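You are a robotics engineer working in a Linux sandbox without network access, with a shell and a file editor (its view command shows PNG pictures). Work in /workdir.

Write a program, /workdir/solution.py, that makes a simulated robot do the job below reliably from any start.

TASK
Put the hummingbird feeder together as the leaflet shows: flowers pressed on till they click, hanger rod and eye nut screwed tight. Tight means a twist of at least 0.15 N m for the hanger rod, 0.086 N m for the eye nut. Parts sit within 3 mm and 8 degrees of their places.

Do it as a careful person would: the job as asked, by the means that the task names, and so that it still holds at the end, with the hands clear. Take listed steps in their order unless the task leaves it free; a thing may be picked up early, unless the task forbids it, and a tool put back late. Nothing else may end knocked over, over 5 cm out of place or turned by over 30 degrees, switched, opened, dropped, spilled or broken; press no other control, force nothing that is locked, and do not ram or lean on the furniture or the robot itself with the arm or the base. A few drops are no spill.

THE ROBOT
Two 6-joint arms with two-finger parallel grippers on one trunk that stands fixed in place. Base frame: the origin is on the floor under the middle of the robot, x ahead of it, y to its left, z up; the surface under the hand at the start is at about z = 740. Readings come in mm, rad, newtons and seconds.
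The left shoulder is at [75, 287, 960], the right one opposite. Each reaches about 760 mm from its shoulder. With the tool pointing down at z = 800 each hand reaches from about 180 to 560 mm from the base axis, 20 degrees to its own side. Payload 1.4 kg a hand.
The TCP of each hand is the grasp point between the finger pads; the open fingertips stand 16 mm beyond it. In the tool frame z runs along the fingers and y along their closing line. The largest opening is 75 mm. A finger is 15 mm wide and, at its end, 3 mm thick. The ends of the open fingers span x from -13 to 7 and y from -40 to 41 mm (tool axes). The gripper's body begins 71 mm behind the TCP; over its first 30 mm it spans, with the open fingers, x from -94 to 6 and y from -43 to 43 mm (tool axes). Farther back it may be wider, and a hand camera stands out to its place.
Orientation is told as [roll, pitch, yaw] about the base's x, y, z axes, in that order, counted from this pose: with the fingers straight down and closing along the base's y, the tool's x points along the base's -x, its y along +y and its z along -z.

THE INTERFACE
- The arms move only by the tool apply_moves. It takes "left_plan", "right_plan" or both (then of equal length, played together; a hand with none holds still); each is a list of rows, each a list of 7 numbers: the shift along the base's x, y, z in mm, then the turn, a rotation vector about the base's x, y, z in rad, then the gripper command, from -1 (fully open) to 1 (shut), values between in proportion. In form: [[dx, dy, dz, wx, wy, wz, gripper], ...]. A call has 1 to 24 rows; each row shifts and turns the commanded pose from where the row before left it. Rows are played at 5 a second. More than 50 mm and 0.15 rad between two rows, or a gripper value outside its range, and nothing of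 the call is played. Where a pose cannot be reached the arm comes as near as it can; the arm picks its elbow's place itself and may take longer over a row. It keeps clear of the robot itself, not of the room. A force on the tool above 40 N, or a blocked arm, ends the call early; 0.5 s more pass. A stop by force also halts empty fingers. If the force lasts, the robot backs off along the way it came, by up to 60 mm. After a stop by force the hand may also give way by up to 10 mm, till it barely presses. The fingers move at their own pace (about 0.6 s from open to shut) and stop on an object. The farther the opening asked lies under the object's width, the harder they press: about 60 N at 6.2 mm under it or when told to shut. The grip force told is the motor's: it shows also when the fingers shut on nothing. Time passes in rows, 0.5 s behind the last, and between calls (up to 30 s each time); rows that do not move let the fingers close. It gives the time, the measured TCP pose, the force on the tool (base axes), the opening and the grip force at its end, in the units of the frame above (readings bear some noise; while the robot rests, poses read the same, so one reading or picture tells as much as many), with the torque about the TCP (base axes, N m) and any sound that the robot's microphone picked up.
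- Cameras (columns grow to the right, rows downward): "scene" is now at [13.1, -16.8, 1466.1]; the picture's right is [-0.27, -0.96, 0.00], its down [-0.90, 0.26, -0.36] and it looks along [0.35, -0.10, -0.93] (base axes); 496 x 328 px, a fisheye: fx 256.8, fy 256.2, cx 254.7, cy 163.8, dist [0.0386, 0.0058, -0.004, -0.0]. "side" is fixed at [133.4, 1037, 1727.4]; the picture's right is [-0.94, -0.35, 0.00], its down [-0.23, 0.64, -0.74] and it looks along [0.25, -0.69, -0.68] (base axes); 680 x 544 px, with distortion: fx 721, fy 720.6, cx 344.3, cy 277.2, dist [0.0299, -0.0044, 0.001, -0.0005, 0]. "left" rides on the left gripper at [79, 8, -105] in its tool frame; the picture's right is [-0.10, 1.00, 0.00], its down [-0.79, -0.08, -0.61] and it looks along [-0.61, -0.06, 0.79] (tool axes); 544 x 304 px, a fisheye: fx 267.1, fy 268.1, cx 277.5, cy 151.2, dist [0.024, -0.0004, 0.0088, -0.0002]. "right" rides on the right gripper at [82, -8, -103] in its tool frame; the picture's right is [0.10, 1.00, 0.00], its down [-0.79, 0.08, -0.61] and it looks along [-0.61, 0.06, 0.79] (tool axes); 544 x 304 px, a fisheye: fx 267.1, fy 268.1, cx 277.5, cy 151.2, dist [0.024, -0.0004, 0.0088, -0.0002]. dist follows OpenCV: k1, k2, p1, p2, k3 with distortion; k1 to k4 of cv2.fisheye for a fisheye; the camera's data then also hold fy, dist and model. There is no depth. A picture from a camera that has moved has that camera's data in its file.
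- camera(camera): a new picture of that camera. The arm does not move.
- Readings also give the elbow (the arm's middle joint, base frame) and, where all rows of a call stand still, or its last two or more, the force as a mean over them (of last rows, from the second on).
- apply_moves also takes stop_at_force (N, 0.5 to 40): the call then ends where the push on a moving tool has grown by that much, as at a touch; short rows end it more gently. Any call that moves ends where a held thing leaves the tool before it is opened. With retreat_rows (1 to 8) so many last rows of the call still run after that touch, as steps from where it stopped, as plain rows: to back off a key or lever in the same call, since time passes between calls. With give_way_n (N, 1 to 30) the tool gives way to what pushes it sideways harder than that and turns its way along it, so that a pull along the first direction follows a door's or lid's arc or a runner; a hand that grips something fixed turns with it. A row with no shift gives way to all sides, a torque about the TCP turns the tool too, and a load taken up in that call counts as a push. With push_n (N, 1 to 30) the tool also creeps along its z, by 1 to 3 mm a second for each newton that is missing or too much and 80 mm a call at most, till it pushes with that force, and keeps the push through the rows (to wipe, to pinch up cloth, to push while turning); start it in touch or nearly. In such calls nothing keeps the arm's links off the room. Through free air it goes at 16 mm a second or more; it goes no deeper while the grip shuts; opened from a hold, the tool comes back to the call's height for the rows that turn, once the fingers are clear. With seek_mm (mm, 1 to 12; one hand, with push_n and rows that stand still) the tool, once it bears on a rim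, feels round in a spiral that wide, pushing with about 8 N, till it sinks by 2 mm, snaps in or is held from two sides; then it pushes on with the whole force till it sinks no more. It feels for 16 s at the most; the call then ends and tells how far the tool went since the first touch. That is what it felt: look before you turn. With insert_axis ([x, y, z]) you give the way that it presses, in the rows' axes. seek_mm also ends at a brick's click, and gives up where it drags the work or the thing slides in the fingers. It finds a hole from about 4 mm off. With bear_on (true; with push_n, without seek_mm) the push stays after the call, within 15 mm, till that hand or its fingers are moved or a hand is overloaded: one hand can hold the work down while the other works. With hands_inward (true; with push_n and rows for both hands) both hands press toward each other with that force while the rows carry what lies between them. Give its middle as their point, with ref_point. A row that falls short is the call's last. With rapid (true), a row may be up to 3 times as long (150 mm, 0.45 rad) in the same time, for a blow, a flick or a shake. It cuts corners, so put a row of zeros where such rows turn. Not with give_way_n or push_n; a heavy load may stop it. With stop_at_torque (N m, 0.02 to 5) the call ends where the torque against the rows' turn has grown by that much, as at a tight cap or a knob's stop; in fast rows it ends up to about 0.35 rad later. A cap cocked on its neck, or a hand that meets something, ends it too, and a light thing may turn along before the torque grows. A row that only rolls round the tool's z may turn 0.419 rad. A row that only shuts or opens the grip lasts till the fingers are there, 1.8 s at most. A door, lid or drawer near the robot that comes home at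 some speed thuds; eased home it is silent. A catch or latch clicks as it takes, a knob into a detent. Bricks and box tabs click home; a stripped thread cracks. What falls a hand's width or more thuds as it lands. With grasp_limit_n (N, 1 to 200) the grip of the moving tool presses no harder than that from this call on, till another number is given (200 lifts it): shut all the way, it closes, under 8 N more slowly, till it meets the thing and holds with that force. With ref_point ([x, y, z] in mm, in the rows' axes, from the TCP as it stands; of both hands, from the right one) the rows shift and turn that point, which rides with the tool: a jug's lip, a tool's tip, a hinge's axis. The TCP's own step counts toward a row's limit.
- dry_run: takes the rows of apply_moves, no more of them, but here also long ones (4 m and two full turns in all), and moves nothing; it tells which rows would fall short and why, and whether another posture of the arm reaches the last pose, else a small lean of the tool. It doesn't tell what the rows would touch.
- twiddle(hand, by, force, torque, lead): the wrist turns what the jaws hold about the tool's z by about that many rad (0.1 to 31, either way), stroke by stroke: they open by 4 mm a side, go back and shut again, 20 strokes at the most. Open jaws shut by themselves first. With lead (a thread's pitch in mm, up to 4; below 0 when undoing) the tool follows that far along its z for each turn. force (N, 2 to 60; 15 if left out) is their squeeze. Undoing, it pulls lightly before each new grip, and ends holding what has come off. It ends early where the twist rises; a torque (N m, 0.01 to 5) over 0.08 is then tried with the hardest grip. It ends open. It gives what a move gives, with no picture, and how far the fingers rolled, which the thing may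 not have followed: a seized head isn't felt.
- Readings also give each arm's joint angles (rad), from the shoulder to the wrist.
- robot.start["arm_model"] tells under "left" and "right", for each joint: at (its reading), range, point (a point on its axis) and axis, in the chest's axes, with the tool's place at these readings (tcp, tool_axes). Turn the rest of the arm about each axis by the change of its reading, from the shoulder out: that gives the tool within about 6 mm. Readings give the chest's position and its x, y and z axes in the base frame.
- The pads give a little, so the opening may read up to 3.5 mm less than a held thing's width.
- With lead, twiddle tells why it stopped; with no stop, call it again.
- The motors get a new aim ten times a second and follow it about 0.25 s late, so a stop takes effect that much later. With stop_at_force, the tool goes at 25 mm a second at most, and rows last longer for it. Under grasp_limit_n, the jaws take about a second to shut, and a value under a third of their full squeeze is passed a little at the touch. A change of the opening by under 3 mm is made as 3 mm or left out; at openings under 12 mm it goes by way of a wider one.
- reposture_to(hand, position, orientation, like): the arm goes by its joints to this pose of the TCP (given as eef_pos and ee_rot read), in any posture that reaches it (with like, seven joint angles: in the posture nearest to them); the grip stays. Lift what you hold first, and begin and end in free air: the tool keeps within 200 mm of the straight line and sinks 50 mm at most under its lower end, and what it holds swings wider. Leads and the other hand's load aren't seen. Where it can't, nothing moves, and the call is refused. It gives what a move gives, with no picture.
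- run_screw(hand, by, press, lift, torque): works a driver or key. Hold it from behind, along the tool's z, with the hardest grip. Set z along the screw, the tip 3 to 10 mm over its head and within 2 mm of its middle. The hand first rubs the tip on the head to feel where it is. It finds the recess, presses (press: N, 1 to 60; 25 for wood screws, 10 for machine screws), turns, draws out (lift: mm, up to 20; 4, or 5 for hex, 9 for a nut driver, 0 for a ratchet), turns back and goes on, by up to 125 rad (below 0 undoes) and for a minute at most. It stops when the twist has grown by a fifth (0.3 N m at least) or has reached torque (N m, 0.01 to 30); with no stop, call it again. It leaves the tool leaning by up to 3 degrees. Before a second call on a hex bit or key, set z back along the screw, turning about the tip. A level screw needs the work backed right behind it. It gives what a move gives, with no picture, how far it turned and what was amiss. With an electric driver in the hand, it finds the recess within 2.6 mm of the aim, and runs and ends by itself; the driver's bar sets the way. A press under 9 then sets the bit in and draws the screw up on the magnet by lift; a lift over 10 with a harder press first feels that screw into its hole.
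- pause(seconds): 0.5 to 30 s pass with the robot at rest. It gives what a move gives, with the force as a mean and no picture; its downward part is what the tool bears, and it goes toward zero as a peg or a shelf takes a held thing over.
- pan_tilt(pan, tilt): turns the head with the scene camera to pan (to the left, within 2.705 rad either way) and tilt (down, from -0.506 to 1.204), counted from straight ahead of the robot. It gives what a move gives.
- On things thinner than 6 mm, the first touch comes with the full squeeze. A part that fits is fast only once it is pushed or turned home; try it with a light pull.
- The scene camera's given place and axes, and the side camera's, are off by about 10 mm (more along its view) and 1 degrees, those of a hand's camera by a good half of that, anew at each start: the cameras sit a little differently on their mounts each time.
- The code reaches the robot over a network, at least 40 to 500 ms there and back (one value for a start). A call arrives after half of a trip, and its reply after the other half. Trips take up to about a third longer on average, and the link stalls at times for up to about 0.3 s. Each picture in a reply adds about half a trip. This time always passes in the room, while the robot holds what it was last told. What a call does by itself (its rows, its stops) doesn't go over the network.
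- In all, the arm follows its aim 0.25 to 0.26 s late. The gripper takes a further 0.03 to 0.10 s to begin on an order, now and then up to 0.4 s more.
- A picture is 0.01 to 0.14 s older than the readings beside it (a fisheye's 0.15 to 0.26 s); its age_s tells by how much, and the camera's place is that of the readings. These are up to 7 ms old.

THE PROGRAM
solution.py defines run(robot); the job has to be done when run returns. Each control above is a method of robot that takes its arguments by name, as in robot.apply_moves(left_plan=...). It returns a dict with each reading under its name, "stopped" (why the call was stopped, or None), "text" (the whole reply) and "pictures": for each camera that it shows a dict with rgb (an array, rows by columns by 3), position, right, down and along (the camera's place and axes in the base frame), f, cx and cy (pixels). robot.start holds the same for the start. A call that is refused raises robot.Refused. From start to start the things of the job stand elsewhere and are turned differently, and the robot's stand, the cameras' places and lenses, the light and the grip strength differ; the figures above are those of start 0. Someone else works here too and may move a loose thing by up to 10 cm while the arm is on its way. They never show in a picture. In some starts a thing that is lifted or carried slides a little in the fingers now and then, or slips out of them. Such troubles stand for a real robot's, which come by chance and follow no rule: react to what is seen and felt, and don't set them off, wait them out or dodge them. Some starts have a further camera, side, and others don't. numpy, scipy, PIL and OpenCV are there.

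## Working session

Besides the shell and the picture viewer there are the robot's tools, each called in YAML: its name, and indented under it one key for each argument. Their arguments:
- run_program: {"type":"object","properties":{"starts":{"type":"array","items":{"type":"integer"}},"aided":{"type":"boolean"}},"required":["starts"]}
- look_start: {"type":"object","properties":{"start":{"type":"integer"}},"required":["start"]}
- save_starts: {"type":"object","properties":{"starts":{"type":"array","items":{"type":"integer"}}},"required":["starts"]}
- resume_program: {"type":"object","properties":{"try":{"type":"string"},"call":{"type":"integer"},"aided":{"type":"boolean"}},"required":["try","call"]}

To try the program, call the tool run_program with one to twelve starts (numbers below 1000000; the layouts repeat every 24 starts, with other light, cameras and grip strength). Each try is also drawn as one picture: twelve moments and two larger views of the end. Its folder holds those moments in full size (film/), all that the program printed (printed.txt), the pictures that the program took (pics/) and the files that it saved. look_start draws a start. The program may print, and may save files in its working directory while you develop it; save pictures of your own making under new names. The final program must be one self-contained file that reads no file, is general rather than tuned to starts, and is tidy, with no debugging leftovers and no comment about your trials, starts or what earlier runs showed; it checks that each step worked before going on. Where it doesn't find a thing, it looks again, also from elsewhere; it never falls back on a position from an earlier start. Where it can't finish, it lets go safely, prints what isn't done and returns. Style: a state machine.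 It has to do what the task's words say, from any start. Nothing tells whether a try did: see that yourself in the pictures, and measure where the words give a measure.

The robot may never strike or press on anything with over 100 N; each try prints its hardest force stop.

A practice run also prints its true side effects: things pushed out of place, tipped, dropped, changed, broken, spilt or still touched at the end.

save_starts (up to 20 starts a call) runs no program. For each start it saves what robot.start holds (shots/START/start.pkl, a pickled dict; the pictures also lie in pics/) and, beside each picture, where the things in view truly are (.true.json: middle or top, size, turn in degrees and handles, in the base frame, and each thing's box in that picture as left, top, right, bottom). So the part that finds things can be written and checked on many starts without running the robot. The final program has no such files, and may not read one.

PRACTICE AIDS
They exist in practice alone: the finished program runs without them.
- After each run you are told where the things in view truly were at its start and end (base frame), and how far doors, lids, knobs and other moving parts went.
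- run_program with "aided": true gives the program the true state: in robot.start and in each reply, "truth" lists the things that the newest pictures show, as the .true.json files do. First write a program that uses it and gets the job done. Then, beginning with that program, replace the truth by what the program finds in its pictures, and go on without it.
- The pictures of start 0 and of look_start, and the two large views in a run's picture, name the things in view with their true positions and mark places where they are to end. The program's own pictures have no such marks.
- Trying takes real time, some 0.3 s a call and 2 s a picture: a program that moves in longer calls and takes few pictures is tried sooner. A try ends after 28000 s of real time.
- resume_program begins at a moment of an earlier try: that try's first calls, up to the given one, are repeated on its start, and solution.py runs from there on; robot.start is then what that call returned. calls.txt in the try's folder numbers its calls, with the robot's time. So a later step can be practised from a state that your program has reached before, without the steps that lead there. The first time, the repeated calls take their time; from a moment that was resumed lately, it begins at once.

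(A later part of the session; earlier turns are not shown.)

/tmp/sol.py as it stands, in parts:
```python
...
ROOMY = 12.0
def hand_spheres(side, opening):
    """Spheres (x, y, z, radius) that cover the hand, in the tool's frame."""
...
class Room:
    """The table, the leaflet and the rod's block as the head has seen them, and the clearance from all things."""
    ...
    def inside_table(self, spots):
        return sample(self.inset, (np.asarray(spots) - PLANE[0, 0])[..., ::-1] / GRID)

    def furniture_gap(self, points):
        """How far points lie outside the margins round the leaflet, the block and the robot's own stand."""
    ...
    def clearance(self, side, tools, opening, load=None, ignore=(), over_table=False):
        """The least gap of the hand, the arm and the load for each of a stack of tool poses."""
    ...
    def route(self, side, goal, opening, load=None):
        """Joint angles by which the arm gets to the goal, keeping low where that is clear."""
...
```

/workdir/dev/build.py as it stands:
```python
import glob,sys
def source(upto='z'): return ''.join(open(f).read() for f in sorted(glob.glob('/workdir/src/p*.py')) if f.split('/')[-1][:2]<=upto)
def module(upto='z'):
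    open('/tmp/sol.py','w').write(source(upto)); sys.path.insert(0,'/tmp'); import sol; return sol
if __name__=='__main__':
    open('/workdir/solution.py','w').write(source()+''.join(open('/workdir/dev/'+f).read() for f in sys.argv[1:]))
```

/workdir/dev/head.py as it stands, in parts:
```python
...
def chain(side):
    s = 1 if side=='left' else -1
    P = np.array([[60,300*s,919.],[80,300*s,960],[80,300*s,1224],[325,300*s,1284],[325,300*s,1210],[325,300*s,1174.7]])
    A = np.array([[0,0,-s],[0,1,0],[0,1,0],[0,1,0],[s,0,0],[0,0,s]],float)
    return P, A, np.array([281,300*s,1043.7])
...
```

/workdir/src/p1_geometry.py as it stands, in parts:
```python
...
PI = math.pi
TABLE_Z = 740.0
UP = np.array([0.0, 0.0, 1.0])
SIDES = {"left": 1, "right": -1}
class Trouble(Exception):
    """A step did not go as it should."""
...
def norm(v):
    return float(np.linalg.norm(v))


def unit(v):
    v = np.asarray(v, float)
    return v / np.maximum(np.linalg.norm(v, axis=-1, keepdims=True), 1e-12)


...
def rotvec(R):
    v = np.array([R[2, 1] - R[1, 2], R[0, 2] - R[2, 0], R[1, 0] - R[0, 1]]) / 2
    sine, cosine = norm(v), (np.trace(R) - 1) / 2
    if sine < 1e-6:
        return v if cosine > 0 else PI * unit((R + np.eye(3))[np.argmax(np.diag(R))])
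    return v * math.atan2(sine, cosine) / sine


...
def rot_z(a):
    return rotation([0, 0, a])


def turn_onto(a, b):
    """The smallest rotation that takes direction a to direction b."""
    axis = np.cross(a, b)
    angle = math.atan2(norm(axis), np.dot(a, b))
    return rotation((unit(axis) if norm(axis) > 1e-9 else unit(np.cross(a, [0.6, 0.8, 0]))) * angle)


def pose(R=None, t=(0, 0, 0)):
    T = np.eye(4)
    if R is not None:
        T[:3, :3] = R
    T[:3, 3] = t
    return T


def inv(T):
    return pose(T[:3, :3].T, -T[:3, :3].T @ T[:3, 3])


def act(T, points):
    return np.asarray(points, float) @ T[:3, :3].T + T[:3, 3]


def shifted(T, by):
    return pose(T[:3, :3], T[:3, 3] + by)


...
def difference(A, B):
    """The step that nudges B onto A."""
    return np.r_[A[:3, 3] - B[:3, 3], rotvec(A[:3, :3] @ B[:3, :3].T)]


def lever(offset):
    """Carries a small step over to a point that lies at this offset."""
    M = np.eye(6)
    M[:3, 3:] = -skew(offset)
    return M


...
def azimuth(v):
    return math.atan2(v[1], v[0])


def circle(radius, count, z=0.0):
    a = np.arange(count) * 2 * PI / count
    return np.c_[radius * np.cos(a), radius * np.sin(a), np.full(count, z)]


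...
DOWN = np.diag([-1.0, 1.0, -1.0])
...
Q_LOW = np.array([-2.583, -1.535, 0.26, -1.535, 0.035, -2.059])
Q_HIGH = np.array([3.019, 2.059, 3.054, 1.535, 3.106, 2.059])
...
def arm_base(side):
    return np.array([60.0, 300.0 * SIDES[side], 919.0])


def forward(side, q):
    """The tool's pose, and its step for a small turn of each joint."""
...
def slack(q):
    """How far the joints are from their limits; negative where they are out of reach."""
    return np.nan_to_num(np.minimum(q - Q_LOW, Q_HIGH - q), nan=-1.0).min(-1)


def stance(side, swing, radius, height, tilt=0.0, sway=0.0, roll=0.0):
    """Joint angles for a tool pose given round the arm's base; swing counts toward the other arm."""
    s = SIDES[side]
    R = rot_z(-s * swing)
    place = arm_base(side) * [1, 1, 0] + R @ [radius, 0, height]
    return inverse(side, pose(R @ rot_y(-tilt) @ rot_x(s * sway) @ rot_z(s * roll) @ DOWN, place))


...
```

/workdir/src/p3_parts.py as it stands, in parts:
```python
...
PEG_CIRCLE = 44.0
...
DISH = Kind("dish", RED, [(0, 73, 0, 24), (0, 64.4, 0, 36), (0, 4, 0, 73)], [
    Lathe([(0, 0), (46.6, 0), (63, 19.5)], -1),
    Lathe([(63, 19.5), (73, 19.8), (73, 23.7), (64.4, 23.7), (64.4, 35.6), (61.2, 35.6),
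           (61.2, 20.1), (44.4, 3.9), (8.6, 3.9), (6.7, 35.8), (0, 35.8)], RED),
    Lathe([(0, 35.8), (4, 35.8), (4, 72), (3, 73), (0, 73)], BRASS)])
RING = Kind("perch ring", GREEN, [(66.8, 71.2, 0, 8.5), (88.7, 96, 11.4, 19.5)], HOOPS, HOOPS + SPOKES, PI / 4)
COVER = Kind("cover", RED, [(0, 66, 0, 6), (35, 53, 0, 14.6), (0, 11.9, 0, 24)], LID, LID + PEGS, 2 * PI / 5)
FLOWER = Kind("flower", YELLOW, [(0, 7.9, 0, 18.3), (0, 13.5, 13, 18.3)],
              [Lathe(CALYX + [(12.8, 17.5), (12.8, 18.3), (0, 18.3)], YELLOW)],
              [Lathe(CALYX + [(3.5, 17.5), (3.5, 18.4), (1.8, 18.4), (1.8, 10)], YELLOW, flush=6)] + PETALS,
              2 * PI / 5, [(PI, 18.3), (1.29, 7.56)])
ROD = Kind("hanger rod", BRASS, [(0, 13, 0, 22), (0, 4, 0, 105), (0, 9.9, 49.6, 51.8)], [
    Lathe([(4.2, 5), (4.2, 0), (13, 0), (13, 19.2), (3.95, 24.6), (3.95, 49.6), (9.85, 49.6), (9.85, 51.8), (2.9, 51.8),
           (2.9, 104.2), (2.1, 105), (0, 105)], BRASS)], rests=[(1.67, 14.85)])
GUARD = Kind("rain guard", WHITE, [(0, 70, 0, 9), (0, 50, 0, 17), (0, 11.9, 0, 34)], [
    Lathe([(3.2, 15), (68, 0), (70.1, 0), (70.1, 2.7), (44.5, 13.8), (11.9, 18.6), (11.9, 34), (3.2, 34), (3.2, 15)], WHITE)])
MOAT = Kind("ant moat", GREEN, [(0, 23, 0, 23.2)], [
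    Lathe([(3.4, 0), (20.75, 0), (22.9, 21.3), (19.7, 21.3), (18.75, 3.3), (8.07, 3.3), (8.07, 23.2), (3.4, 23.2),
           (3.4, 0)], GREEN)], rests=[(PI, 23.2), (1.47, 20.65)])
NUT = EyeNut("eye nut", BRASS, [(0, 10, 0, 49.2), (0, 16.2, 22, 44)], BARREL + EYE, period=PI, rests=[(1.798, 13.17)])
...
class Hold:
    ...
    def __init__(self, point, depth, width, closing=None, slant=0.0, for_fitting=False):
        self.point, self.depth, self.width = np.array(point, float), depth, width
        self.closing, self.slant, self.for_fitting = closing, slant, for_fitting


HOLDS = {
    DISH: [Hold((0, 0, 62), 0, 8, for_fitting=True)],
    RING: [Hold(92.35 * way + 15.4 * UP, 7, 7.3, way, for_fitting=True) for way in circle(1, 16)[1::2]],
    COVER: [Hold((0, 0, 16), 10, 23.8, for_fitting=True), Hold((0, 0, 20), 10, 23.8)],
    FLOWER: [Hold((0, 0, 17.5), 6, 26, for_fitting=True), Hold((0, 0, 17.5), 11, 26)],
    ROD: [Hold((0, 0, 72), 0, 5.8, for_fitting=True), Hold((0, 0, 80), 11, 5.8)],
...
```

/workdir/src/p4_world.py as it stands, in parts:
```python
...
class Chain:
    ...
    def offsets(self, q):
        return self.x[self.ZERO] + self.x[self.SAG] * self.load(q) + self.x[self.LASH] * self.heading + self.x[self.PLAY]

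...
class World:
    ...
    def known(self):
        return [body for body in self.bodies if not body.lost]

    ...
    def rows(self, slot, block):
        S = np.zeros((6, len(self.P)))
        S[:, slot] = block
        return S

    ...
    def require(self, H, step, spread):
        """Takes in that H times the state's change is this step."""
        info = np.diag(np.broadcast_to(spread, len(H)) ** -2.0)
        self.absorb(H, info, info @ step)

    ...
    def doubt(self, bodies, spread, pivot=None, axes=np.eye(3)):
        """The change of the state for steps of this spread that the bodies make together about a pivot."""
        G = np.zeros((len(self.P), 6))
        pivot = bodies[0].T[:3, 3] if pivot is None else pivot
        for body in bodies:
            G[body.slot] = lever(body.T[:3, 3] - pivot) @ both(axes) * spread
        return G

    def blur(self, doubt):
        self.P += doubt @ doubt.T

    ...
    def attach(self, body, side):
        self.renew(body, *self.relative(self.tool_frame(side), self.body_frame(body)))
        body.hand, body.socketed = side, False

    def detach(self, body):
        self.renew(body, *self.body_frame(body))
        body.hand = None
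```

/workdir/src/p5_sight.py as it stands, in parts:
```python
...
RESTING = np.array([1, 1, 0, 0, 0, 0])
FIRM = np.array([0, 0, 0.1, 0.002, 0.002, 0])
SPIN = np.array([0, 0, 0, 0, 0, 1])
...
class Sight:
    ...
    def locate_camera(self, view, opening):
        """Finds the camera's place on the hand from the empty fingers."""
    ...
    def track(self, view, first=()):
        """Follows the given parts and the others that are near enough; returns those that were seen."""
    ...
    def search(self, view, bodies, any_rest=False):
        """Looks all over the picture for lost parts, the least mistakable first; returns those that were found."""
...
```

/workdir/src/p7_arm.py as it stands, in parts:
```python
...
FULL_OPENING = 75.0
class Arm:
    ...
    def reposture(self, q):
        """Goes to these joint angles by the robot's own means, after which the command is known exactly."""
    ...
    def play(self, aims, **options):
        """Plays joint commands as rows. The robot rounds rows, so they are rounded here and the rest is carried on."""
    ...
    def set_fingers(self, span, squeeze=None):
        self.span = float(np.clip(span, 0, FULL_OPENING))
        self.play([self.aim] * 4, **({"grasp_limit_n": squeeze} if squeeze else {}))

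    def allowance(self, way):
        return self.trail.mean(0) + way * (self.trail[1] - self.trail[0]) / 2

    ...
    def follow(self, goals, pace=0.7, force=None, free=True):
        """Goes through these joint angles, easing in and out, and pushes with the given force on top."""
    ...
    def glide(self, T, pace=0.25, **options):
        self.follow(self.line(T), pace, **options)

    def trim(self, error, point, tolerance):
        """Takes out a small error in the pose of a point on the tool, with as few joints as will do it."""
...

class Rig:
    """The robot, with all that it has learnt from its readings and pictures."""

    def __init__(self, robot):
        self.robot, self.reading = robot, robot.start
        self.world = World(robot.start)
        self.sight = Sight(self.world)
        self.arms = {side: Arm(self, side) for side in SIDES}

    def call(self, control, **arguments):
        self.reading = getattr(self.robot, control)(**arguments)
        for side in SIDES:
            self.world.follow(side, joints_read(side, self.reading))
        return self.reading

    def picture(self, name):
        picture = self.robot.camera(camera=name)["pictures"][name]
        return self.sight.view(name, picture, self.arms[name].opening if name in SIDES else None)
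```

View /tmp/m.png

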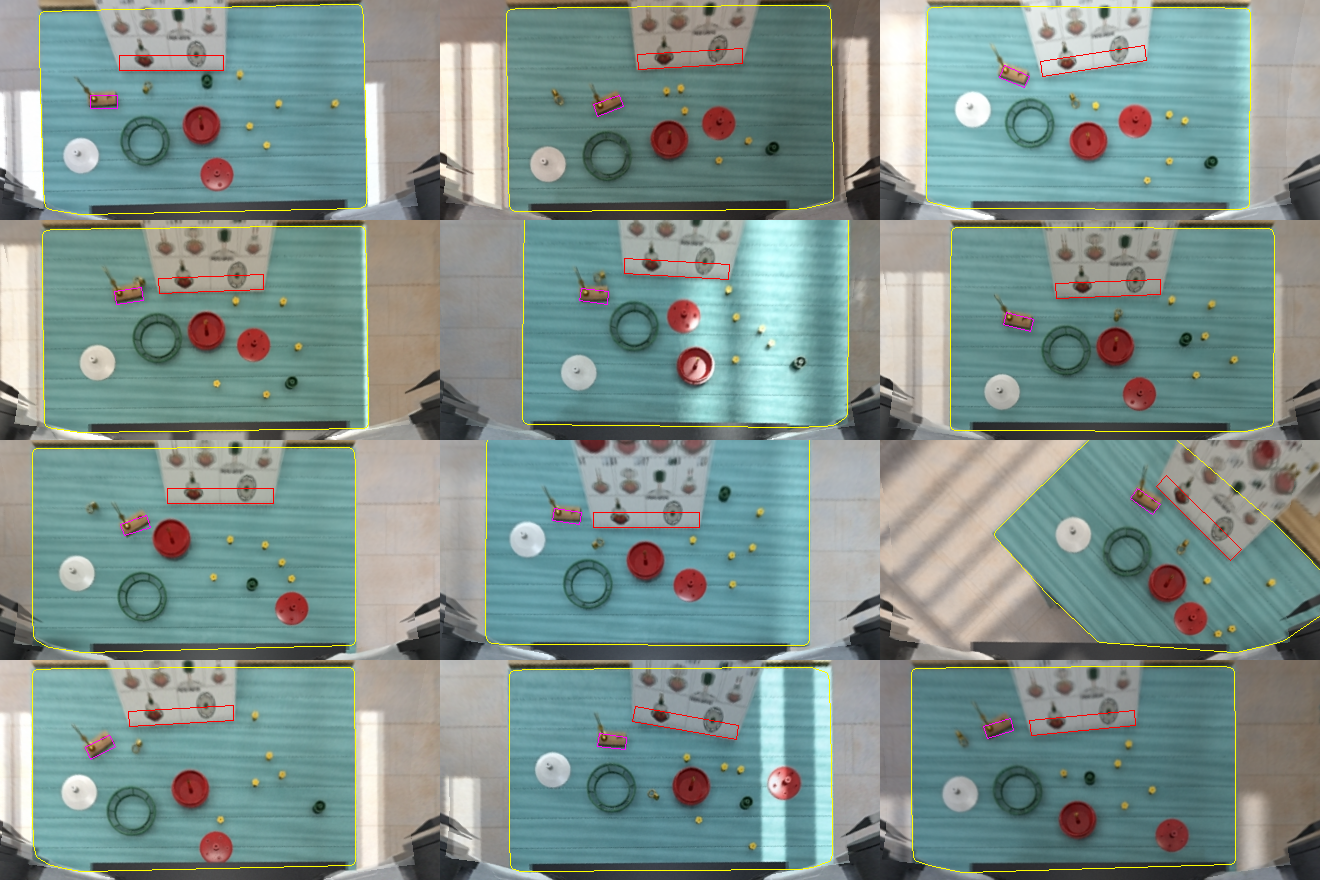

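```bash
cd /workdir && cat > src/p8_plan.py <<'E'


# ---------------------------------------------------------------- choosing grasps and places

AROUND = np.arange(36) * PI / 18
SITE_RADIUS = 96.0


def stacked(R, t):
    T = np.zeros((len(R), 4, 4))
    T[:, :3, :3], T[:, :3, 3], T[:, 3, 3] = R, t, 1
    return T


def turns(about, angles):
    return np.array([about(angle) for angle in angles])


def strain(q):
    """How awkward joint angles are; infinite where they can't be had."""
    room = slack(q)
    cost = 0.25 * q[..., 5] ** 2 + 0.6 * (q[..., 4] - PI / 2) ** 2 + 30 * np.maximum(0.25 - room, 0) ** 2
    return np.where(room > 0, cost, np.inf)


def cheapest(costs, further, limit=600):
    """The index with the least sum of its cost and its further cost, which is reckoned only as far as needed."""
    order = np.argsort(costs)[:min(limit, np.isfinite(costs).sum())]
    best, least = None, np.inf
    for first in range(0, len(order), 40):
        batch = order[first:first + 40]
        if costs[batch[0]] >= least:
            break
        totals = costs[batch] + further(batch)
        if totals.min() < least:
            best, least = batch[totals.argmin()], totals.min()
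    return best, least


def tightness(gaps):
    return np.where(gaps > 0, 2 * np.maximum(1 - gaps / ROOMY, 0) ** 2, np.inf)


def way_out(R):
    """The direction in which a tool of this orientation leaves a part on the table."""
    return unit(UP - R[..., 2])


def rest_up(kind, rest, R):
    """Which way is up, in the tool's frame, when a part that is held with the orientation R lies in this rest."""
    tilt, axis = kind.rests[rest][0], R[..., 2]
    return math.cos(tilt) * axis + math.sin(tilt) * unit(axis * axis[..., 2:] - UP)


def next_rest(body):
    """The rest on the way to standing upright: a part that is upside down is first laid on its side."""
    tilts = [tilt for tilt, _ in body.kind.rests]
    return len(tilts) - 1 if tilts[body.rest] > 3 else 0


class Grasp:
    """A tool orientation at one of a part's holds, which follows the part as more is learnt of its pose."""

    def __init__(self, side, kind, hold, R, T, opening, cost):
        self.side, self.kind, self.hold, self.R, self.opening, self.cost = side, kind, hold, R, opening, cost
        self.heading = self.heading_at(T)

    def heading_at(self, T):
        if self.hold.closing is not None:
            return azimuth(T[:3, :3] @ self.hold.closing)
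        return azimuth(T[:3, 2]) if abs(T[2, 2]) < 0.5 else 0.0

    def tool(self, T):
        R = rot_z(self.heading_at(T) - self.heading) @ self.R
        return pose(R, act(T, self.hold.point) - R @ self.hold.in_tool)

    def hover(self, T):
        """The pose from which the open hand goes straight to the grasp."""
        tool, spheres = self.tool(T), hand_spheres(self.side, self.opening)
        for distance in range(40, 100, 10):
            hover = shifted(tool, distance * way_out(tool[:3, :3]))
            if (self.kind.distance(act(inv(T) @ hover, spheres[:, :3])) - spheres[:, 3]).min() > 16:
                break
        return hover


class Planner:
    def __init__(self, world, room):
        self.world, self.room = world, room
        self.site = None

    def joints(self, side, tools):
        return self.world.chains[side].joints(tools, exact=False)

    def grasp(self, body, sides, rest=None, T=None, like=None):
        """The best grasp of a part, or None: for fitting it, or else for setting it down in the given rest."""
        T = body.T if T is None else T
        grasps = [self.grasp_at(body, T, side, hold, rest, like) for side in sides for hold in HOLDS[body.kind]
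                  if rest is not None or hold.for_fitting]
        return min(filter(None, grasps), key=lambda grasp: grasp.cost, default=None)

    def grasp_at(self, body, T, side, hold, rest, like):
        kind, lying = body.kind, abs(T[2, 2]) < 0.5
        if hold.closing is None and not lying:
            closings, slants, rolls = AROUND, np.zeros(1), np.array([0, -0.25, 0.25, -0.5, 0.5])
        else:
            way = np.cross(T[:3, 2], UP) if hold.closing is None else T[:3, :3] @ hold.closing
            if abs(way[2]) > 0.3:
                return None
            closings, rolls = azimuth(way) + np.array([0, PI]), np.zeros(1)
            slants = np.linspace(-1, 1, 7) * hold.slant if hold.slant and rest == body.rest else np.zeros(1)
        tilts = np.arange(-20, 24) * 0.05
        if rest is None:
            tilts, rolls = np.zeros(1), np.zeros(1)
        elif len(closings) > 2:
            tilts = np.r_[-0.7, -0.5, -0.3, -0.15, 0:0.7:0.1, 0.7:1.16:0.05]
        grid = np.stack(np.meshgrid(closings, slants, tilts, rolls, indexing="ij"), -1).reshape(-1, 4)
        R = (turns(rot_z, np.add.outer(closings, slants).ravel() - PI / 2)[:, None, None]
             @ turns(rot_y, -tilts)[:, None] @ turns(rot_z, rolls) @ DOWN).reshape(-1, 3, 3)
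        tools = stacked(R, act(T, hold.point) - R @ hold.in_tool)
        above = stacked(R, tools[:, :3, 3] + 45 * way_out(R))
        costs = (np.maximum(strain(self.joints(side, tools)), strain(self.joints(side, above)))
                 + 4 * abs(grid[:, 1]) + 3 * grid[:, 2] ** 2 + 12 * abs(grid[:, 3]) + 0.4 * (not hold.for_fitting))
        if like is not None:
            costs += np.minimum(1.5, 3 * np.linalg.norm(R - like.R, axis=(1, 2))) + (hold is not like.hold)
        snug = hold.width + 3 + 16 * hold.slant * (len(slants) > 1)
        opening = snug + 11
        spheres, tight = hand_spheres(side, opening), hand_spheres(side, snug)
        fingertip = spheres[:, 2] > 0

        def over_table(heights):
            heights = heights - spheres[:, 3]
            return np.where(heights[:, fingertip].min(1) > 0.5, heights[:, ~fingertip].min(1) - 2, -1)

        def further(batch):
            local = inv(T) @ tools[batch]
            own = np.min([(kind.distance(s[:, :3] @ local[:, :3, :3].transpose(0, 2, 1) + local[:, None, :3, 3])
                           - s[:, 3]).min(1) for s in (spheres, tight)], 0)
            gaps = [over_table(R[batch, 2] @ spheres[:, :3].T + tools[batch, 2, 3:] - TABLE_Z)]
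            if rest not in (None, body.rest):
                held = local[:, :3, :3].transpose(0, 2, 1)
                up = rest_up(kind, rest, held)
                origin = -np.einsum("nij,nj->ni", held, local[:, :3, 3])
                gaps.append(over_table(up @ spheres[:, :3].T - (up * origin).sum(1)[:, None] + kind.rests[rest][1]))
            gaps += [self.room.clearance(side, poses, opening, ignore=[body])
                     for poses in (tools[batch], (tools[batch] + above[batch]) / 2, above[batch])]
            return np.where(own > 0.4, tightness(np.min(gaps, 0)), np.inf)

        best, cost = cheapest(costs, further)
        return None if best is None else Grasp(side, kind, hold, R[best], T, opening, cost)

    def fitting_turn(self, side, held, places, opening, ignore, screwed=False):
        """The best orientation of the tool for holding a part upright at all these places, or None."""
        R = turns(rot_z, AROUND) @ turn_onto(DOWN @ held[:3, 2], UP) @ DOWN
        tools = [stacked(R, place - R @ held[:3, 3]) for place in places]
        joints = [self.joints(side, poses) for poses in tools]
        costs = np.max([strain(q) for q in joints], 0)
        if screwed:
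            if any((slack(q) > 0).sum() < 21 or np.isnan(q).any() for q in joints):
                return None
            costs = np.where(np.isfinite(costs), abs(SIDES[side] * joints[0][:, 5] - PI / 2), np.inf)
        best, _ = cheapest(costs, lambda batch: tightness(np.min(
            [self.room.clearance(side, poses[batch], opening, ignore=ignore) for poses in tools], 0)))
        return None if best is None else R[best]

    def choose_site(self, dish):
        """Where to build: within reach of both hands, with as little as possible to clear away."""
        spots = np.vstack([dish.T[:2, 3], np.mgrid[290:470:10, -200:201:10].reshape(2, -1).T])
        left, right = (np.linalg.norm(spots - arm_base(side)[:2], axis=1) for side in SIDES)
        costs = (np.maximum(left - 425, 0) / 8 + np.maximum(right - 450, 0) / 20 + (left + right) / 400
                 + np.maximum(110 - self.room.inside_table(spots), 0) / 5 + np.maximum(300 - spots[:, 0], 0) / 20
                 + 0.8 * (np.arange(len(spots)) > 0))
        costs += np.maximum(60 - self.room.furniture_gap(np.c_[spots, np.full(len(spots), TABLE_Z)]) + SITE_RADIUS / 2, 0) / 10
        for body in self.world.known():
            if body is not dish:
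                spare = self.spare(body, spots)
                costs += (spare < 8) * (1 + body.kind.radius / 200) + 0.2 * np.clip(1 - spare / 30, 0, 1)
        self.site = spots[costs.argmin()]

    @staticmethod
    def spare(body, site):
        """By how much a loose part stays clear of the room that building takes."""
        needed = DISH.radius + 4 if body.kind is RING else SITE_RADIUS + (6 if body.kind is COVER else 20)
        return np.linalg.norm(site - act(body.T, body.kind.middle)[:2], axis=-1) - body.kind.radius - needed

    def resting(self, body, up, rest):
        """The tool's pose, but for its heading, when the held part rests on the table with its middle over the origin."""
        R = turn_onto(DOWN @ up, UP) @ DOWN
        middle = R @ act(body.T, body.kind.middle)
        return pose(R, [-middle[0], -middle[1], TABLE_Z + body.kind.rests[rest][1] - (R @ body.T[:3, 3])[2]])

    def berth(self, body, up, rest, opening, taker, spot=None):
        """A spot and a heading at which to set the held part down, handy for the arm that takes it next."""
        side, kind = body.hand, body.kind
        spots = np.mgrid[210:620:20, -700:701:20].reshape(2, -1).T if spot is None else np.array([spot])
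        costs = np.linalg.norm(spots - self.world.pose(body)[:2, 3], axis=1) / 400
        if spot is None:
            extent = kind.radius if rest == 0 else kind.span
            ground = np.c_[spots, np.full(len(spots), TABLE_Z + 8)]
            gaps = [self.room.furniture_gap(ground) - 20, self.room.inside_table(spots) - 20,
                    np.linalg.norm(spots - self.site, axis=1) - SITE_RADIUS - 25]
            gaps += [np.linalg.norm(spots - act(other.T, other.kind.middle)[:2], axis=1) - other.kind.span
                     for other in self.world.bodies if other.T is not None and not other.hand]
            gaps = np.min(gaps, 0) - extent
            reach = np.linalg.norm(spots - arm_base(taker)[:2], axis=1)
            costs += np.where(gaps > 10, 2 * np.maximum(1 - gaps / 70, 0) ** 2, np.inf)
            costs += np.maximum(abs(reach - (430 if rest else 380)) - 60, 0) / 20
        resting = self.resting(body, up, rest)
        headings = turns(rot_z, AROUND)
        R = np.tile(headings @ resting[:3, :3], (len(spots), 1, 1))
        tools = stacked(R, (np.pad(spots, ((0, 0), (0, 1)))[:, None] + headings @ resting[:3, 3]).reshape(-1, 3))
        above = stacked(R, tools[:, :3, 3] + 50 * way_out(R))
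        costs = np.repeat(costs, len(AROUND)) + np.maximum(strain(self.joints(side, tools)), strain(self.joints(side, above)))
        if 1 < kind.rests[rest][0] < 2:
            outward = unit(np.repeat(spots - arm_base(taker)[:2], len(AROUND), 0))
            costs += 2 * (1 + (unit((R @ body.T[:3, 2])[:, :2]) * outward).sum(1))
        best, _ = cheapest(costs, lambda batch: tightness(np.minimum(
            self.room.clearance(side, tools[batch], opening, body), self.room.clearance(side, above[batch], opening))), 2000)
        if best is None:
            raise Trouble(f"no place to set the {kind.name} down")
        return spots[best // len(AROUND)], R[best]
E
python - <<'E'
s=open('/workdir/src/p3_parts.py').read()
s=s.replace("""        self.point, self.depth, self.width = np.array(point, float), depth, width
""","""        self.point, self.in_tool, self.width = np.array(point, float), np.array([depth / 10, 0, depth]), width
""")
open('/workdir/src/p3_parts.py','w').write(s)
s=open('/workdir/src/p7_arm.py').read()
s=s.replace('''

class Rig:''','''
    def settle(self, goal, point, tolerance, tries=6):
        """Trims the tool's pose till a point on it, given in the tool's frame, is as near its goal as asked."""
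        for _ in range(tries):
            at = self.tool() @ pose(t=point)
            error = difference(goal @ pose(t=point), at)
            if abs(np.linalg.solve(tolerance, error)).max() < 1:
                break
            self.trim(error, at[:3, 3], tolerance)

    def dip_way(self, point):
        """How a point on the tool moves, for each mm that it sinks, when only the shoulder turns."""
        T, J = forward(self.side, self.q + self.chain.offsets(self.q))
        way = lever(T[:3, :3] @ point)[:3] @ J[:, 1]
        return way / -way[2], -1 / way[2]

    def dip(self, point, depth):
        """Lowers the hand by the shoulder alone, so that friction keeps the other joints just where they are."""
        self.way = np.array([0, 1.0, 0, 0, 0, 0])
        start = self.q + self.allowance(self.way)
        end = start + self.way * depth * self.dip_way(point)[1]
        self.play([*np.linspace(start, end, int(depth / 1.5) + 2), end])


class Rig:''')
open('/workdir/src/p7_arm.py','w').write(s)
E
cat > src/p9_job.py <<'E'


# ---------------------------------------------------------------- the job

PARKED = (-1.15, 250, 1000)
SURVEY = ((-0.35, 250, 950, 0, 0, -0.5), (0.15, 380, 930, 0.15, 0.3, 0.4), (0.75, 280, 950, 0, -0.2, -0.3),
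          (0.65, 420, 900, 0, 0.1, 0.5))
SWEEP = [(swing, radius, 940, tilt) for radius, tilt in ((260, 0), (430, 0.15))
         for swing in (0.9, 0.3, -0.3, -0.9, -1.5)[::1 if tilt else -1]]
HEAD_VIEWS = ((0.4, 1.0), (-0.4, 1.0), (1.1, 1.1), (-1.1, 1.1))
SQUEEZE = 40


class Step:
    """One step of the leaflet: the part goes on its support, meets it at the entry height and sits at the seat height."""

    def __init__(self, body, support, entry, seat, capture, guides, offset=(0, 0), torque=0.0):
        self.body, self.support, self.entry, self.seat, self.capture = body, support, entry, seat, capture
        self.guides, self.offset, self.torque = guides, np.array([*offset[:2], 0.0]), torque
        self.fast = not torque and body.kind is not FLOWER

    def place(self, height):
        return act(self.support.T, self.offset) + height * UP


class Job:
    def __init__(self, robot):
        self.rig = Rig(robot)
        self.world, self.sight, self.arms = self.rig.world, self.rig.sight, self.rig.arms
        self.dish, ring, cover, *flowers, rod, guard, moat, nut = self.world.bodies
        self.steps = [
            Step(ring, self.dish, 35.6, 23.7, 2.2, [self.dish]),
            Step(cover, self.dish, 73, 35.8, 1.1, [self.dish, ring]),
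            *(Step(flower, cover, 14.6, 8, 0.9, [cover], peg) for flower, peg in zip(flowers, circle(PEG_CIRCLE, 5))),
            Step(rod, self.dish, 73, 59.8, 1.1, [cover, self.dish], torque=0.3),
            Step(guard, rod, 90, 36.8, 1.1, [rod, cover]),
            Step(moat, rod, 105, 70.8, 1.1, [guard, rod]),
            Step(nut, rod, 105, 94, 1.1, [guard, moat, rod], torque=0.18)]
        self.room = self.planner = self.step = self.body = self.grasp = self.rest = self.up = None
        self.arm = None
        self.troubles = 0

    def run(self):
        state = self.survey
        while state:
            try:
                state = state()
            except (Trouble, self.rig.robot.Refused) as trouble:
                print("Trouble:", trouble)
                self.troubles += 1
                state = self.recover if self.troubles < 4 else None

    # ------------------------------------------------------------ states

    def survey(self):
        """Finds the parts from the head, then lets each hand's camera calibrate its arm on them."""
        for side, arm in self.arms.items():
            arm.reposture(stance(side, *PARKED))
        views = [self.look_from_head(*way) for way in HEAD_VIEWS[:2]]
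        self.room = Room(self.world, views)
        for side in reversed(SIDES):
            arm, located = self.use(side), 0
            for where in SURVEY:
                self.go(stance(side, *where))
                for span in (19, FULL_OPENING) * (located < 2):
                    arm.set_fingers(span)
                    located += self.sight.locate_camera(self.rig.picture(side, masked=False), arm.opening)
                self.look()
        self.room = Room(self.world, views)
        self.planner = Planner(self.world, self.room)
        return self.choose

    def choose(self):
        """Decides what comes next."""
        self.step = next((step for step in self.steps if not (step.body.fitted and step.fast)), None)
        if self.step is None:
            return None
        if self.step.body.fitted:
            return self.screw if self.step.torque else self.press
        self.body = self.dish
        if self.dish.lost:
            return self.find
        if self.planner.site is None:
            self.planner.choose_site(self.dish)
        if self.dish.fitted:
            self.planner.site = self.dish.T[:2, 3]
        crowding = [body for body in self.world.known() if not body.fitted and body is not self.dish
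                    and self.planner.spare(body, self.planner.site) < 0]
        if crowding and not self.steps[0].body.fitted:
            self.body = crowding[0]
            return self.prepare([self.body.rest])
        if norm(self.dish.T[:2, 3] - self.planner.site) > 15:
            return self.prepare([0])
        self.dish.fitted = True
        if self.step.body.kind is FLOWER:
            self.take_nearest_flower()
        self.body = self.step.body
        if self.body.lost:
            return self.find
        return self.prepare([None, 0] if self.body.rest == 0 else [next_rest(self.body), self.body.rest])

    def prepare(self, rests):
        """Plans a grasp for the first of these that can be had: fitting the part (None) or a rest to set it down in."""
        for self.rest in rests:
            self.grasp = self.planner.grasp(self.body, self.fitters() if self.rest is None else SIDES, self.rest)
            if self.grasp:
                return self.pick
        raise Trouble(f"no hand can get at the {self.body.kind.name}")

    def find(self):
        """Looks for a lost part: from the head, then with each hand's camera from all round."""
        self.use(None)
        for way in HEAD_VIEWS:
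            self.look_from_head(*way, any_rest=True)
            if not self.body.lost:
                return self.choose
        for side in reversed(SIDES):
            self.use(side).span = FULL_OPENING
            for where in SWEEP:
                self.go(stance(side, *where))
                self.look(any_rest=True)
                if not self.body.lost:
                    return self.choose
        self.sight.disproved.clear()
        raise Trouble(f"the {self.body.kind.name} is nowhere to be seen")

    def pick(self):
        body, arm, world = self.body, self.use(self.grasp.side), self.world
        for _ in range(3):
            arm.span = self.grasp.opening
            self.go(arm.chain.joints(self.grasp.hover(body.T)))
            self.sighted(body)
            self.grasp = self.planner.grasp(body, [arm.side], self.rest, like=self.grasp)
            if self.grasp is None:
                return self.choose
            off = difference(self.grasp.hover(body.T), arm.tool())
            if norm(off[:3]) < 14 and norm(off[3:]) < 0.12 and arm.span == self.grasp.opening:
                break
        else:
            raise Trouble(f"the {body.kind.name} is not where it seems")
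        grasp, hold = self.grasp, self.grasp.hold
        out = way_out(grasp.R)
        arm.glide(grasp.hover(body.T))
        arm.glide(shifted(grasp.tool(body.T), 14 * out))
        self.sighted(body)
        arm.glide(shifted(grasp.tool(body.T), 1.0 * out), pace=0.12, free=False)
        self.look(body)
        arm.settle(grasp.tool(body.T), hold.in_tool, np.diag([1, 1, 0.8, 0.02, 0.02, 0.04]), tries=4)
        arm.set_fingers(0, SQUEEZE)
        if not hold.width - 4.5 < arm.opening < grasp.opening - 6:
            raise Trouble(f"the fingers have not closed on the {body.kind.name}")
        self.up = arm.tool()[2, :3]
        self.take_over(body, hold)
        self.raise_by(28)
        self.look(body)
        return self.fit if self.rest is None else self.set_down

    def set_down(self):
        body, arm, world = self.body, self.arm, self.world
        lying = 1 < body.kind.rests[body.rest][0] < 2

        def up():
            return self.up if lying and self.rest == body.rest else rest_up(body.kind, self.rest, body.T[:3, :3])

        fitters = self.fitters(body)
        taker = arm.side if arm.side in fitters or not fitters else fitters[0]
        spot, R = self.planner.berth(body, up(), self.rest, self.grasp.opening, taker,
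                                     self.planner.site if body is self.dish else None)

        def goal(height):
            resting = self.planner.resting(body, up(), self.rest)
            return pose(rot_z(rotvec(R @ resting[:3, :3].T)[2]), [*spot, height]) @ resting

        self.go(arm.chain.joints(goal(24)))
        self.look(body)
        arm.glide(goal(4))
        arm.settle(goal(4), body.T[:3, 3], np.diag([4, 4, 2, 0.02, 0.02, 0.1]), tries=2)
        arm.glide(goal(-2.5), pace=0.06, free=False)
        self.release()
        tilt, height = body.kind.rests[self.rest]
        R = body.T[:3, :3]
        level = math.cos(tilt) * UP + math.sin(tilt) * unit(R[:, 2] * [1, 1, 0])
        world.place(body, pose(turn_onto(R[:, 2], level) @ R, [*body.T[:2, 3], TABLE_Z + height]), 3 * RESTING + FIRM + 0.05 * SPIN)
        body.rest, body.sure = self.rest, self.rest == 0
        arm.glide(shifted(arm.tool(), norm(difference(self.grasp.hover(body.T), self.grasp.tool(body.T))[:3]) * way_out(arm.tool()[:3, :3])))
        self.look(body)
        return self.choose

    def fit(self):
        step, body, arm, world = self.step, self.body, self.arm, self.world
        high = max(step.entry, DISH.height * (body.kind is RING)) + 14
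        R = self.planner.fitting_turn(arm.side, body.T, [step.place(high), step.place(step.seat)], self.grasp.opening,
                                      [body], bool(step.torque))
        if R is None:
            self.rest = 0
            return self.set_down

        def goal(height, offset=(0, 0)):
            turned = turn_onto(R @ body.T[:3, 2], UP) @ R
            return pose(turned, step.place(height) + [*offset, 0] - turned @ body.T[:3, 3])

        def height():
            return world.pose(body)[2, 3] - step.support.T[2, 3]

        aside = R[:2, 1] * (body.kind.radius + 25) * (body.kind in (COVER, GUARD))
        aside *= np.sign(aside @ (arm.tool()[:2, 3] - step.place(0)[:2]))
        self.go(arm.chain.joints(goal(high, aside)))
        self.sighted(body, *step.guides)
        arm.glide(goal(high))
        arm.glide(goal(step.entry + 4), pace=0.12)
        spots = offsets_fine = np.mgrid[-5:5.01:0.25, -5:5.01:0.25].reshape(2, -1).T
        belief = np.exp(-0.5 * (spots ** 2).sum(1) / 0.9 ** 2) + 0.03 * np.exp(-0.5 * (spots ** 2).sum(1) / 2.5 ** 2)
        catches = 0.9 / (1 + np.exp((np.linalg.norm(spots[:, None] - spots, axis=-1) - step.capture) / 0.2))
        for _ in range(16):
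            self.look(body, *step.guides)
            offset = spots[np.argmax(catches @ belief)]
            way = arm.dip_way(body.T[:3, 3])[0]
            tolerance = np.diag([0.35 * step.capture] * 2 + [1, 0.015, 0.015, 0.15])
            tolerance[:3, 2] = 1.6 * way
            arm.settle(shifted(goal(step.entry, offset), -3.5 * way), body.T[:3, 3], tolerance, tries=8)
            arm.dip(body.T[:3, 3], height() - step.entry + 5)
            if height() < step.entry - 2:
                break
            landed = (world.pose(body)[:3, 3] - step.place(0))[:2]
            belief *= 1 - catches[np.argmin(np.linalg.norm(spots - landed, axis=1))]
            self.look(body, *step.guides)
            arm.glide(goal(step.entry + 4), pace=0.1, free=False)
        else:
            raise Trouble(f"the {body.kind.name} does not go on")
        offset = (world.pose(body)[:3, 3] - step.place(0))[:2]
        arm.glide(goal(step.seat - 2, offset), pace=0.08, force=-2 * UP)
        self.look(body, *step.guides)
        self.release()
        body.fitted = True
        self.raise_by(45)
        self.look(body, *step.guides)
        return self.choose

    def press(self):
        self.step.fast = True
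        return self.choose

    def screw(self):
        return None

    def recover(self):
        arm = self.arm
        if any(body.hand for body in self.world.bodies):
            return None
        self.raise_by(50)
        return self.choose

    # ------------------------------------------------------------ helpers

    def use(self, side):
        """Parks the other arm and returns this one."""
        if self.arm is not None and self.arm.side != side:
            self.go(stance(self.arm.side, *PARKED))
        self.arm = self.arms.get(side)
        return self.arm

    def held(self):
        return next((body for body in self.world.bodies if body.hand), None)

    def go(self, q):
        arm, load = self.arm, self.held()
        if slack(q) < -0.02:
            raise Trouble(f"the {arm.side} arm can't reach there")
        path = self.room.route(arm.side, np.clip(q, Q_LOW, Q_HIGH), max(arm.opening, arm.span), load)
        arm.follow(path, pace=0.5 if load else 0.8)

    def raise_by(self, height):
        self.arm.glide(shifted(self.arm.tool(), height * UP), pace=0.15, free=False)

    def look(self, *first, any_rest=False):
        return self.study(self.rig.picture(self.arm.side), first, any_rest)

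    def look_from_head(self, pan, tilt, any_rest=False):
        self.rig.call("pan_tilt", pan=pan, tilt=tilt)
        view = self.rig.picture("scene")
        self.study(view, (), any_rest)
        return view

    def study(self, view, first, any_rest):
        seen = self.sight.track(view, first)
        return seen + self.sight.search(view, [body for body in self.world.bodies if body.lost], any_rest)

    def sighted(self, body, *others):
        if body not in self.look(body, *others):
            raise Trouble(f"the {body.kind.name} is not to be seen where it should be")

    def fitters(self, body=None):
        """The arms that can fit a part."""
        body = body or self.body
        step = next((step for step in self.steps if step.body is body), None)
        if step is None:
            return list(SIDES)
        hold = HOLDS[body.kind][0]
        height = {RING: 87, COVER: 87, FLOWER: 65, ROD: 100, GUARD: 165, MOAT: 180, NUT: 195}[body.kind] + hold.point[2] + hold.in_tool[2]
        sides = []
        for side in SIDES:
            out = unit(self.planner.site - arm_base(side)[:2])
            place = [*(self.planner.site + out * PEG_CIRCLE * (body.kind is FLOWER)), TABLE_Z + height]
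            q = self.planner.joints(side, stacked(turns(rot_z, AROUND) @ DOWN, place))
            if not np.isnan(q).any() if step.torque else (slack(q) > 0.1).any():
                sides.append(side)
        return sides

    def take_nearest_flower(self):
        """The flowers are alike, so the handiest one is taken for the next peg."""
        waiting = [step for step in self.steps if step.body.kind is FLOWER and not step.body.fitted]
        nearest = min(waiting, key=lambda step: np.inf if step.body.lost else norm(step.body.T[:2, 3] - self.planner.site))
        self.step.body, nearest.body = nearest.body, self.step.body

    def take_over(self, body, hold):
        """The closed fingers have drawn the part to their middle."""
        world = self.world
        world.attach(body, self.arm.side)
        point = act(body.T, hold.point)
        world.blur(world.doubt([body], [0.4, 2, 0.3, 0.02, 0.015, 0.06], point))
        world.require(world.rows(body.slot, lever(point - body.T[:3, 3]))[1:2], -point[1:2], 0.5 if body.kind in (FLOWER, NUT) else 0.15)

    def release(self):
        body = self.held()
        self.world.detach(body)
        self.arm.set_fingers(self.grasp.opening)


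def run(robot):
    Job(robot).run()
E
python - <<'E'
s=open('/workdir/src/p7_arm.py').read()
s=s.replace("def picture(self, name):","def picture(self, name, masked=True):").replace("if name in SIDES else None)","if masked and name in SIDES else None)")
open('/workdir/src/p7_arm.py','w').write(s)
E
cat > dev/trace.py <<'E'


# DEV-ONLY tracing
import pickle, time, traceback, os, functools
np.set_printoptions(precision=1,suppress=True,linewidth=200)
class Logged:
    def __init__(s, robot):
        s._r = robot; s.start = robot.start; s.Refused = robot.Refused; s.log = [('start', {}, s.slim(robot.start))]
    def slim(s, r):
        r = dict(r); r['pictures'] = {k: {a: b for a, b in p.items() if a != 'rgb'} for k, p in r.get('pictures', {}).items()}
        return r
    def __getattr__(s, n):
        if n.startswith('_'): raise AttributeError(n)
        f = getattr(s._r, n)
        def g(**kw):
            r = f(**kw); s.log.append((n, kw, s.slim(r)))
            snd=[l for l in r['text'].split('\n') if 'sound' in l.lower() or 'heard' in l.lower()]
            if snd or r.get('stopped'): tr('   !!',snd,r.get('stopped'))
            return r
        return g
D={'job':None,'out':[],'base':0}
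def ncall(): return len(D['job'].rig.robot.log)-1+D['base']
def tr(*a):
    D['out'].append(f"{ncall():4d} "+' '.join(str(x) for x in a))
def short(b): return b.kind.name.split()[-1][:4]+(str(D['job'].world.bodies.index(b)-2) if b.kind is FLOWER else '')
def rel():
    j=D['job']; b=j.held()
    if b is None or j.step is None or b is not j.step.body or j.rest is not None: return ''
    T=j.world.pose(b); p=T[:3,3]-j.step.place(0)
    return f"rel {p[0]:.2f} {p[1]:.2f} h {p[2]:.2f} tilt {T[0,2]*1e3:.0f} {T[1,2]*1e3:.0f}" if norm(p[:2])<30 else ''
def wrapm(cls,name,after):
    old=getattr(cls,name)
    @functools.wraps(old)
    def f(self,*a,**k):
        r=old(self,*a,**k); after(self,r,*a,**k); return r
    setattr(cls,name,f)
FITS=[]
wrapm(Sight,'fit',lambda s,r,view,cam,body,T,C: FITS.append((body,r)))
_study=Job.study
def study(self,view,first,any_rest):
    FITS.clear(); t=time.time(); r=_study(self,view,first,any_rest); d={}
    for b,f in FITS:
        if f.count and (b in first or b in r and self.room is None): d.setdefault(b,[]).append(f)
    b=self.held()
    tr('  look',view.name,f'{time.time()-t:.1f}s',' '.join(f"{short(b)}:{v[0].score:.2f}/{v[0].count}/{v[0].surprise:.1f}"+('' if b in r else 'X') for b,v in d.items()),f'+{len(r)}',
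       'lost '+','.join(short(b) for b in self.world.bodies if b.lost) if any(b.lost for b in self.world.bodies) else '',
       f"inhand {b.T[:3,3]} {b.T[:3,2]*1e3}" if b else '',rel())
    return r
Job.study=study
def fz(a): return a.rig.reading.get(a.side+'_mean force',a.rig.reading[a.side+'_force'])
wrapm(Arm,'dip',lambda s,r,*a: tr('  dip',rel(),fz(s)))
wrapm(Arm,'settle',lambda s,r,goal,point,*a,**k: tr('  settled',difference(goal@pose(t=point),s.tool()@pose(t=point))*[1,1,1,1e3,1e3,1e3],rel()))
wrapm(Arm,'glide',lambda s,r,T,**k: tr('  glide',difference(T,s.tool())[:3],rel(),fz(s)) if k.get('force') is not None or k.get('free')==False else 0)
wrapm(Arm,'set_fingers',lambda s,r,*a: tr('  fingers',s.span,s.opening,s.rig.reading[s.side+'_gripper_force'],rel()))
wrapm(Planner,'choose_site',lambda s,r,*a: tr('  site',s.site))
wrapm(Planner,'berth',lambda s,r,*a: tr('  berth',r[0],r[1][:,2]*10))
def state(name):
    old=getattr(Job,name)
    def f(self):
        g=self.grasp
        if name!='choose': tr(name.upper(),short(self.body) if self.body else '',f"t={self.rig.reading['t']:.0f}",*((g.side,'rest',self.rest,'hold',g.hold.point,f'lean {math.acos(-g.R[2,2]):.2f} cant {g.R[2,1]:.2f} cost {g.cost:.1f}') if name=='pick' else ()))
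        if name in ('choose','press','screw','fit'):
            r=self.rig.robot; n=ncall(); self.rig.robot=None; rd=self.rig.reading; self.rig.reading=r.slim(rd)
            os.makedirs('ck',exist_ok=True); pickle.dump((name,Pk.dumps(self)),open(f'ck/{n}.pkl','wb')); self.rig.robot=r
        try: return old(self)
        except Exception as e: tr('TROUBLE',repr(e)); raise
    f.__name__=name; setattr(Job,name,f)
class Pk:
    """pickles with this module's classes and constants by name"""
    @staticmethod
    def table():
        G=globals(); t={k:v for k,v in G.items() if isinstance(v,(type,Kind)) and (isinstance(v,Kind) or v.__module__==Job.__module__)}
        t.update({f'hold {k.name} {i}':h for k,hs in HOLDS.items() for i,h in enumerate(hs)}); return t
    @staticmethod
    def dumps(o):
        import io,copyreg; ids={id(v):k for k,v in Pk.table().items()}; f=io.BytesIO()
        class P(pickle.Pickler):
            def persistent_id(s,x): return ids.get(id(x))
        P(f,2).dump(o); return f.getvalue()
    @staticmethod
    def loads(b):
        import io; t=Pk.table()
        class U(pickle.Unpickler):
            def persistent_load(s,k): return t[k]
        return U(io.BytesIO(b)).load()
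for _n in ('survey','choose','find','pick','set_down','fit','press','screw','recover','inspect'):
    if hasattr(Job,_n): state(_n)
RESUME=None
def run(robot):
    robot=Logged(robot); t0=time.time()
    try:
        if RESUME:
            name,b=pickle.load(open(RESUME[0],'rb')); job=D['job']=Pk.loads(b); job.rig.robot=robot; D['base']=int(RESUME[0].split('/')[-1][:-4])
            job.survey=getattr(job,RESUME[1] or name)
        else: job=D['job']=Job(robot)
        job.run()
    except Exception: tr(traceback.format_exc()); print(traceback.format_exc()[-500:])
    finally:
        pickle.dump(robot.log,open('log.pkl','wb')); open('trace.txt','w').write('\n'.join(D['out'])+'\n'); print(f'real {time.time()-t0:.0f}s cpu {time.process_time():.0f}s')
E
python dev/build.py trace.py && python -c "import solution"
```

```text
(no output)
```

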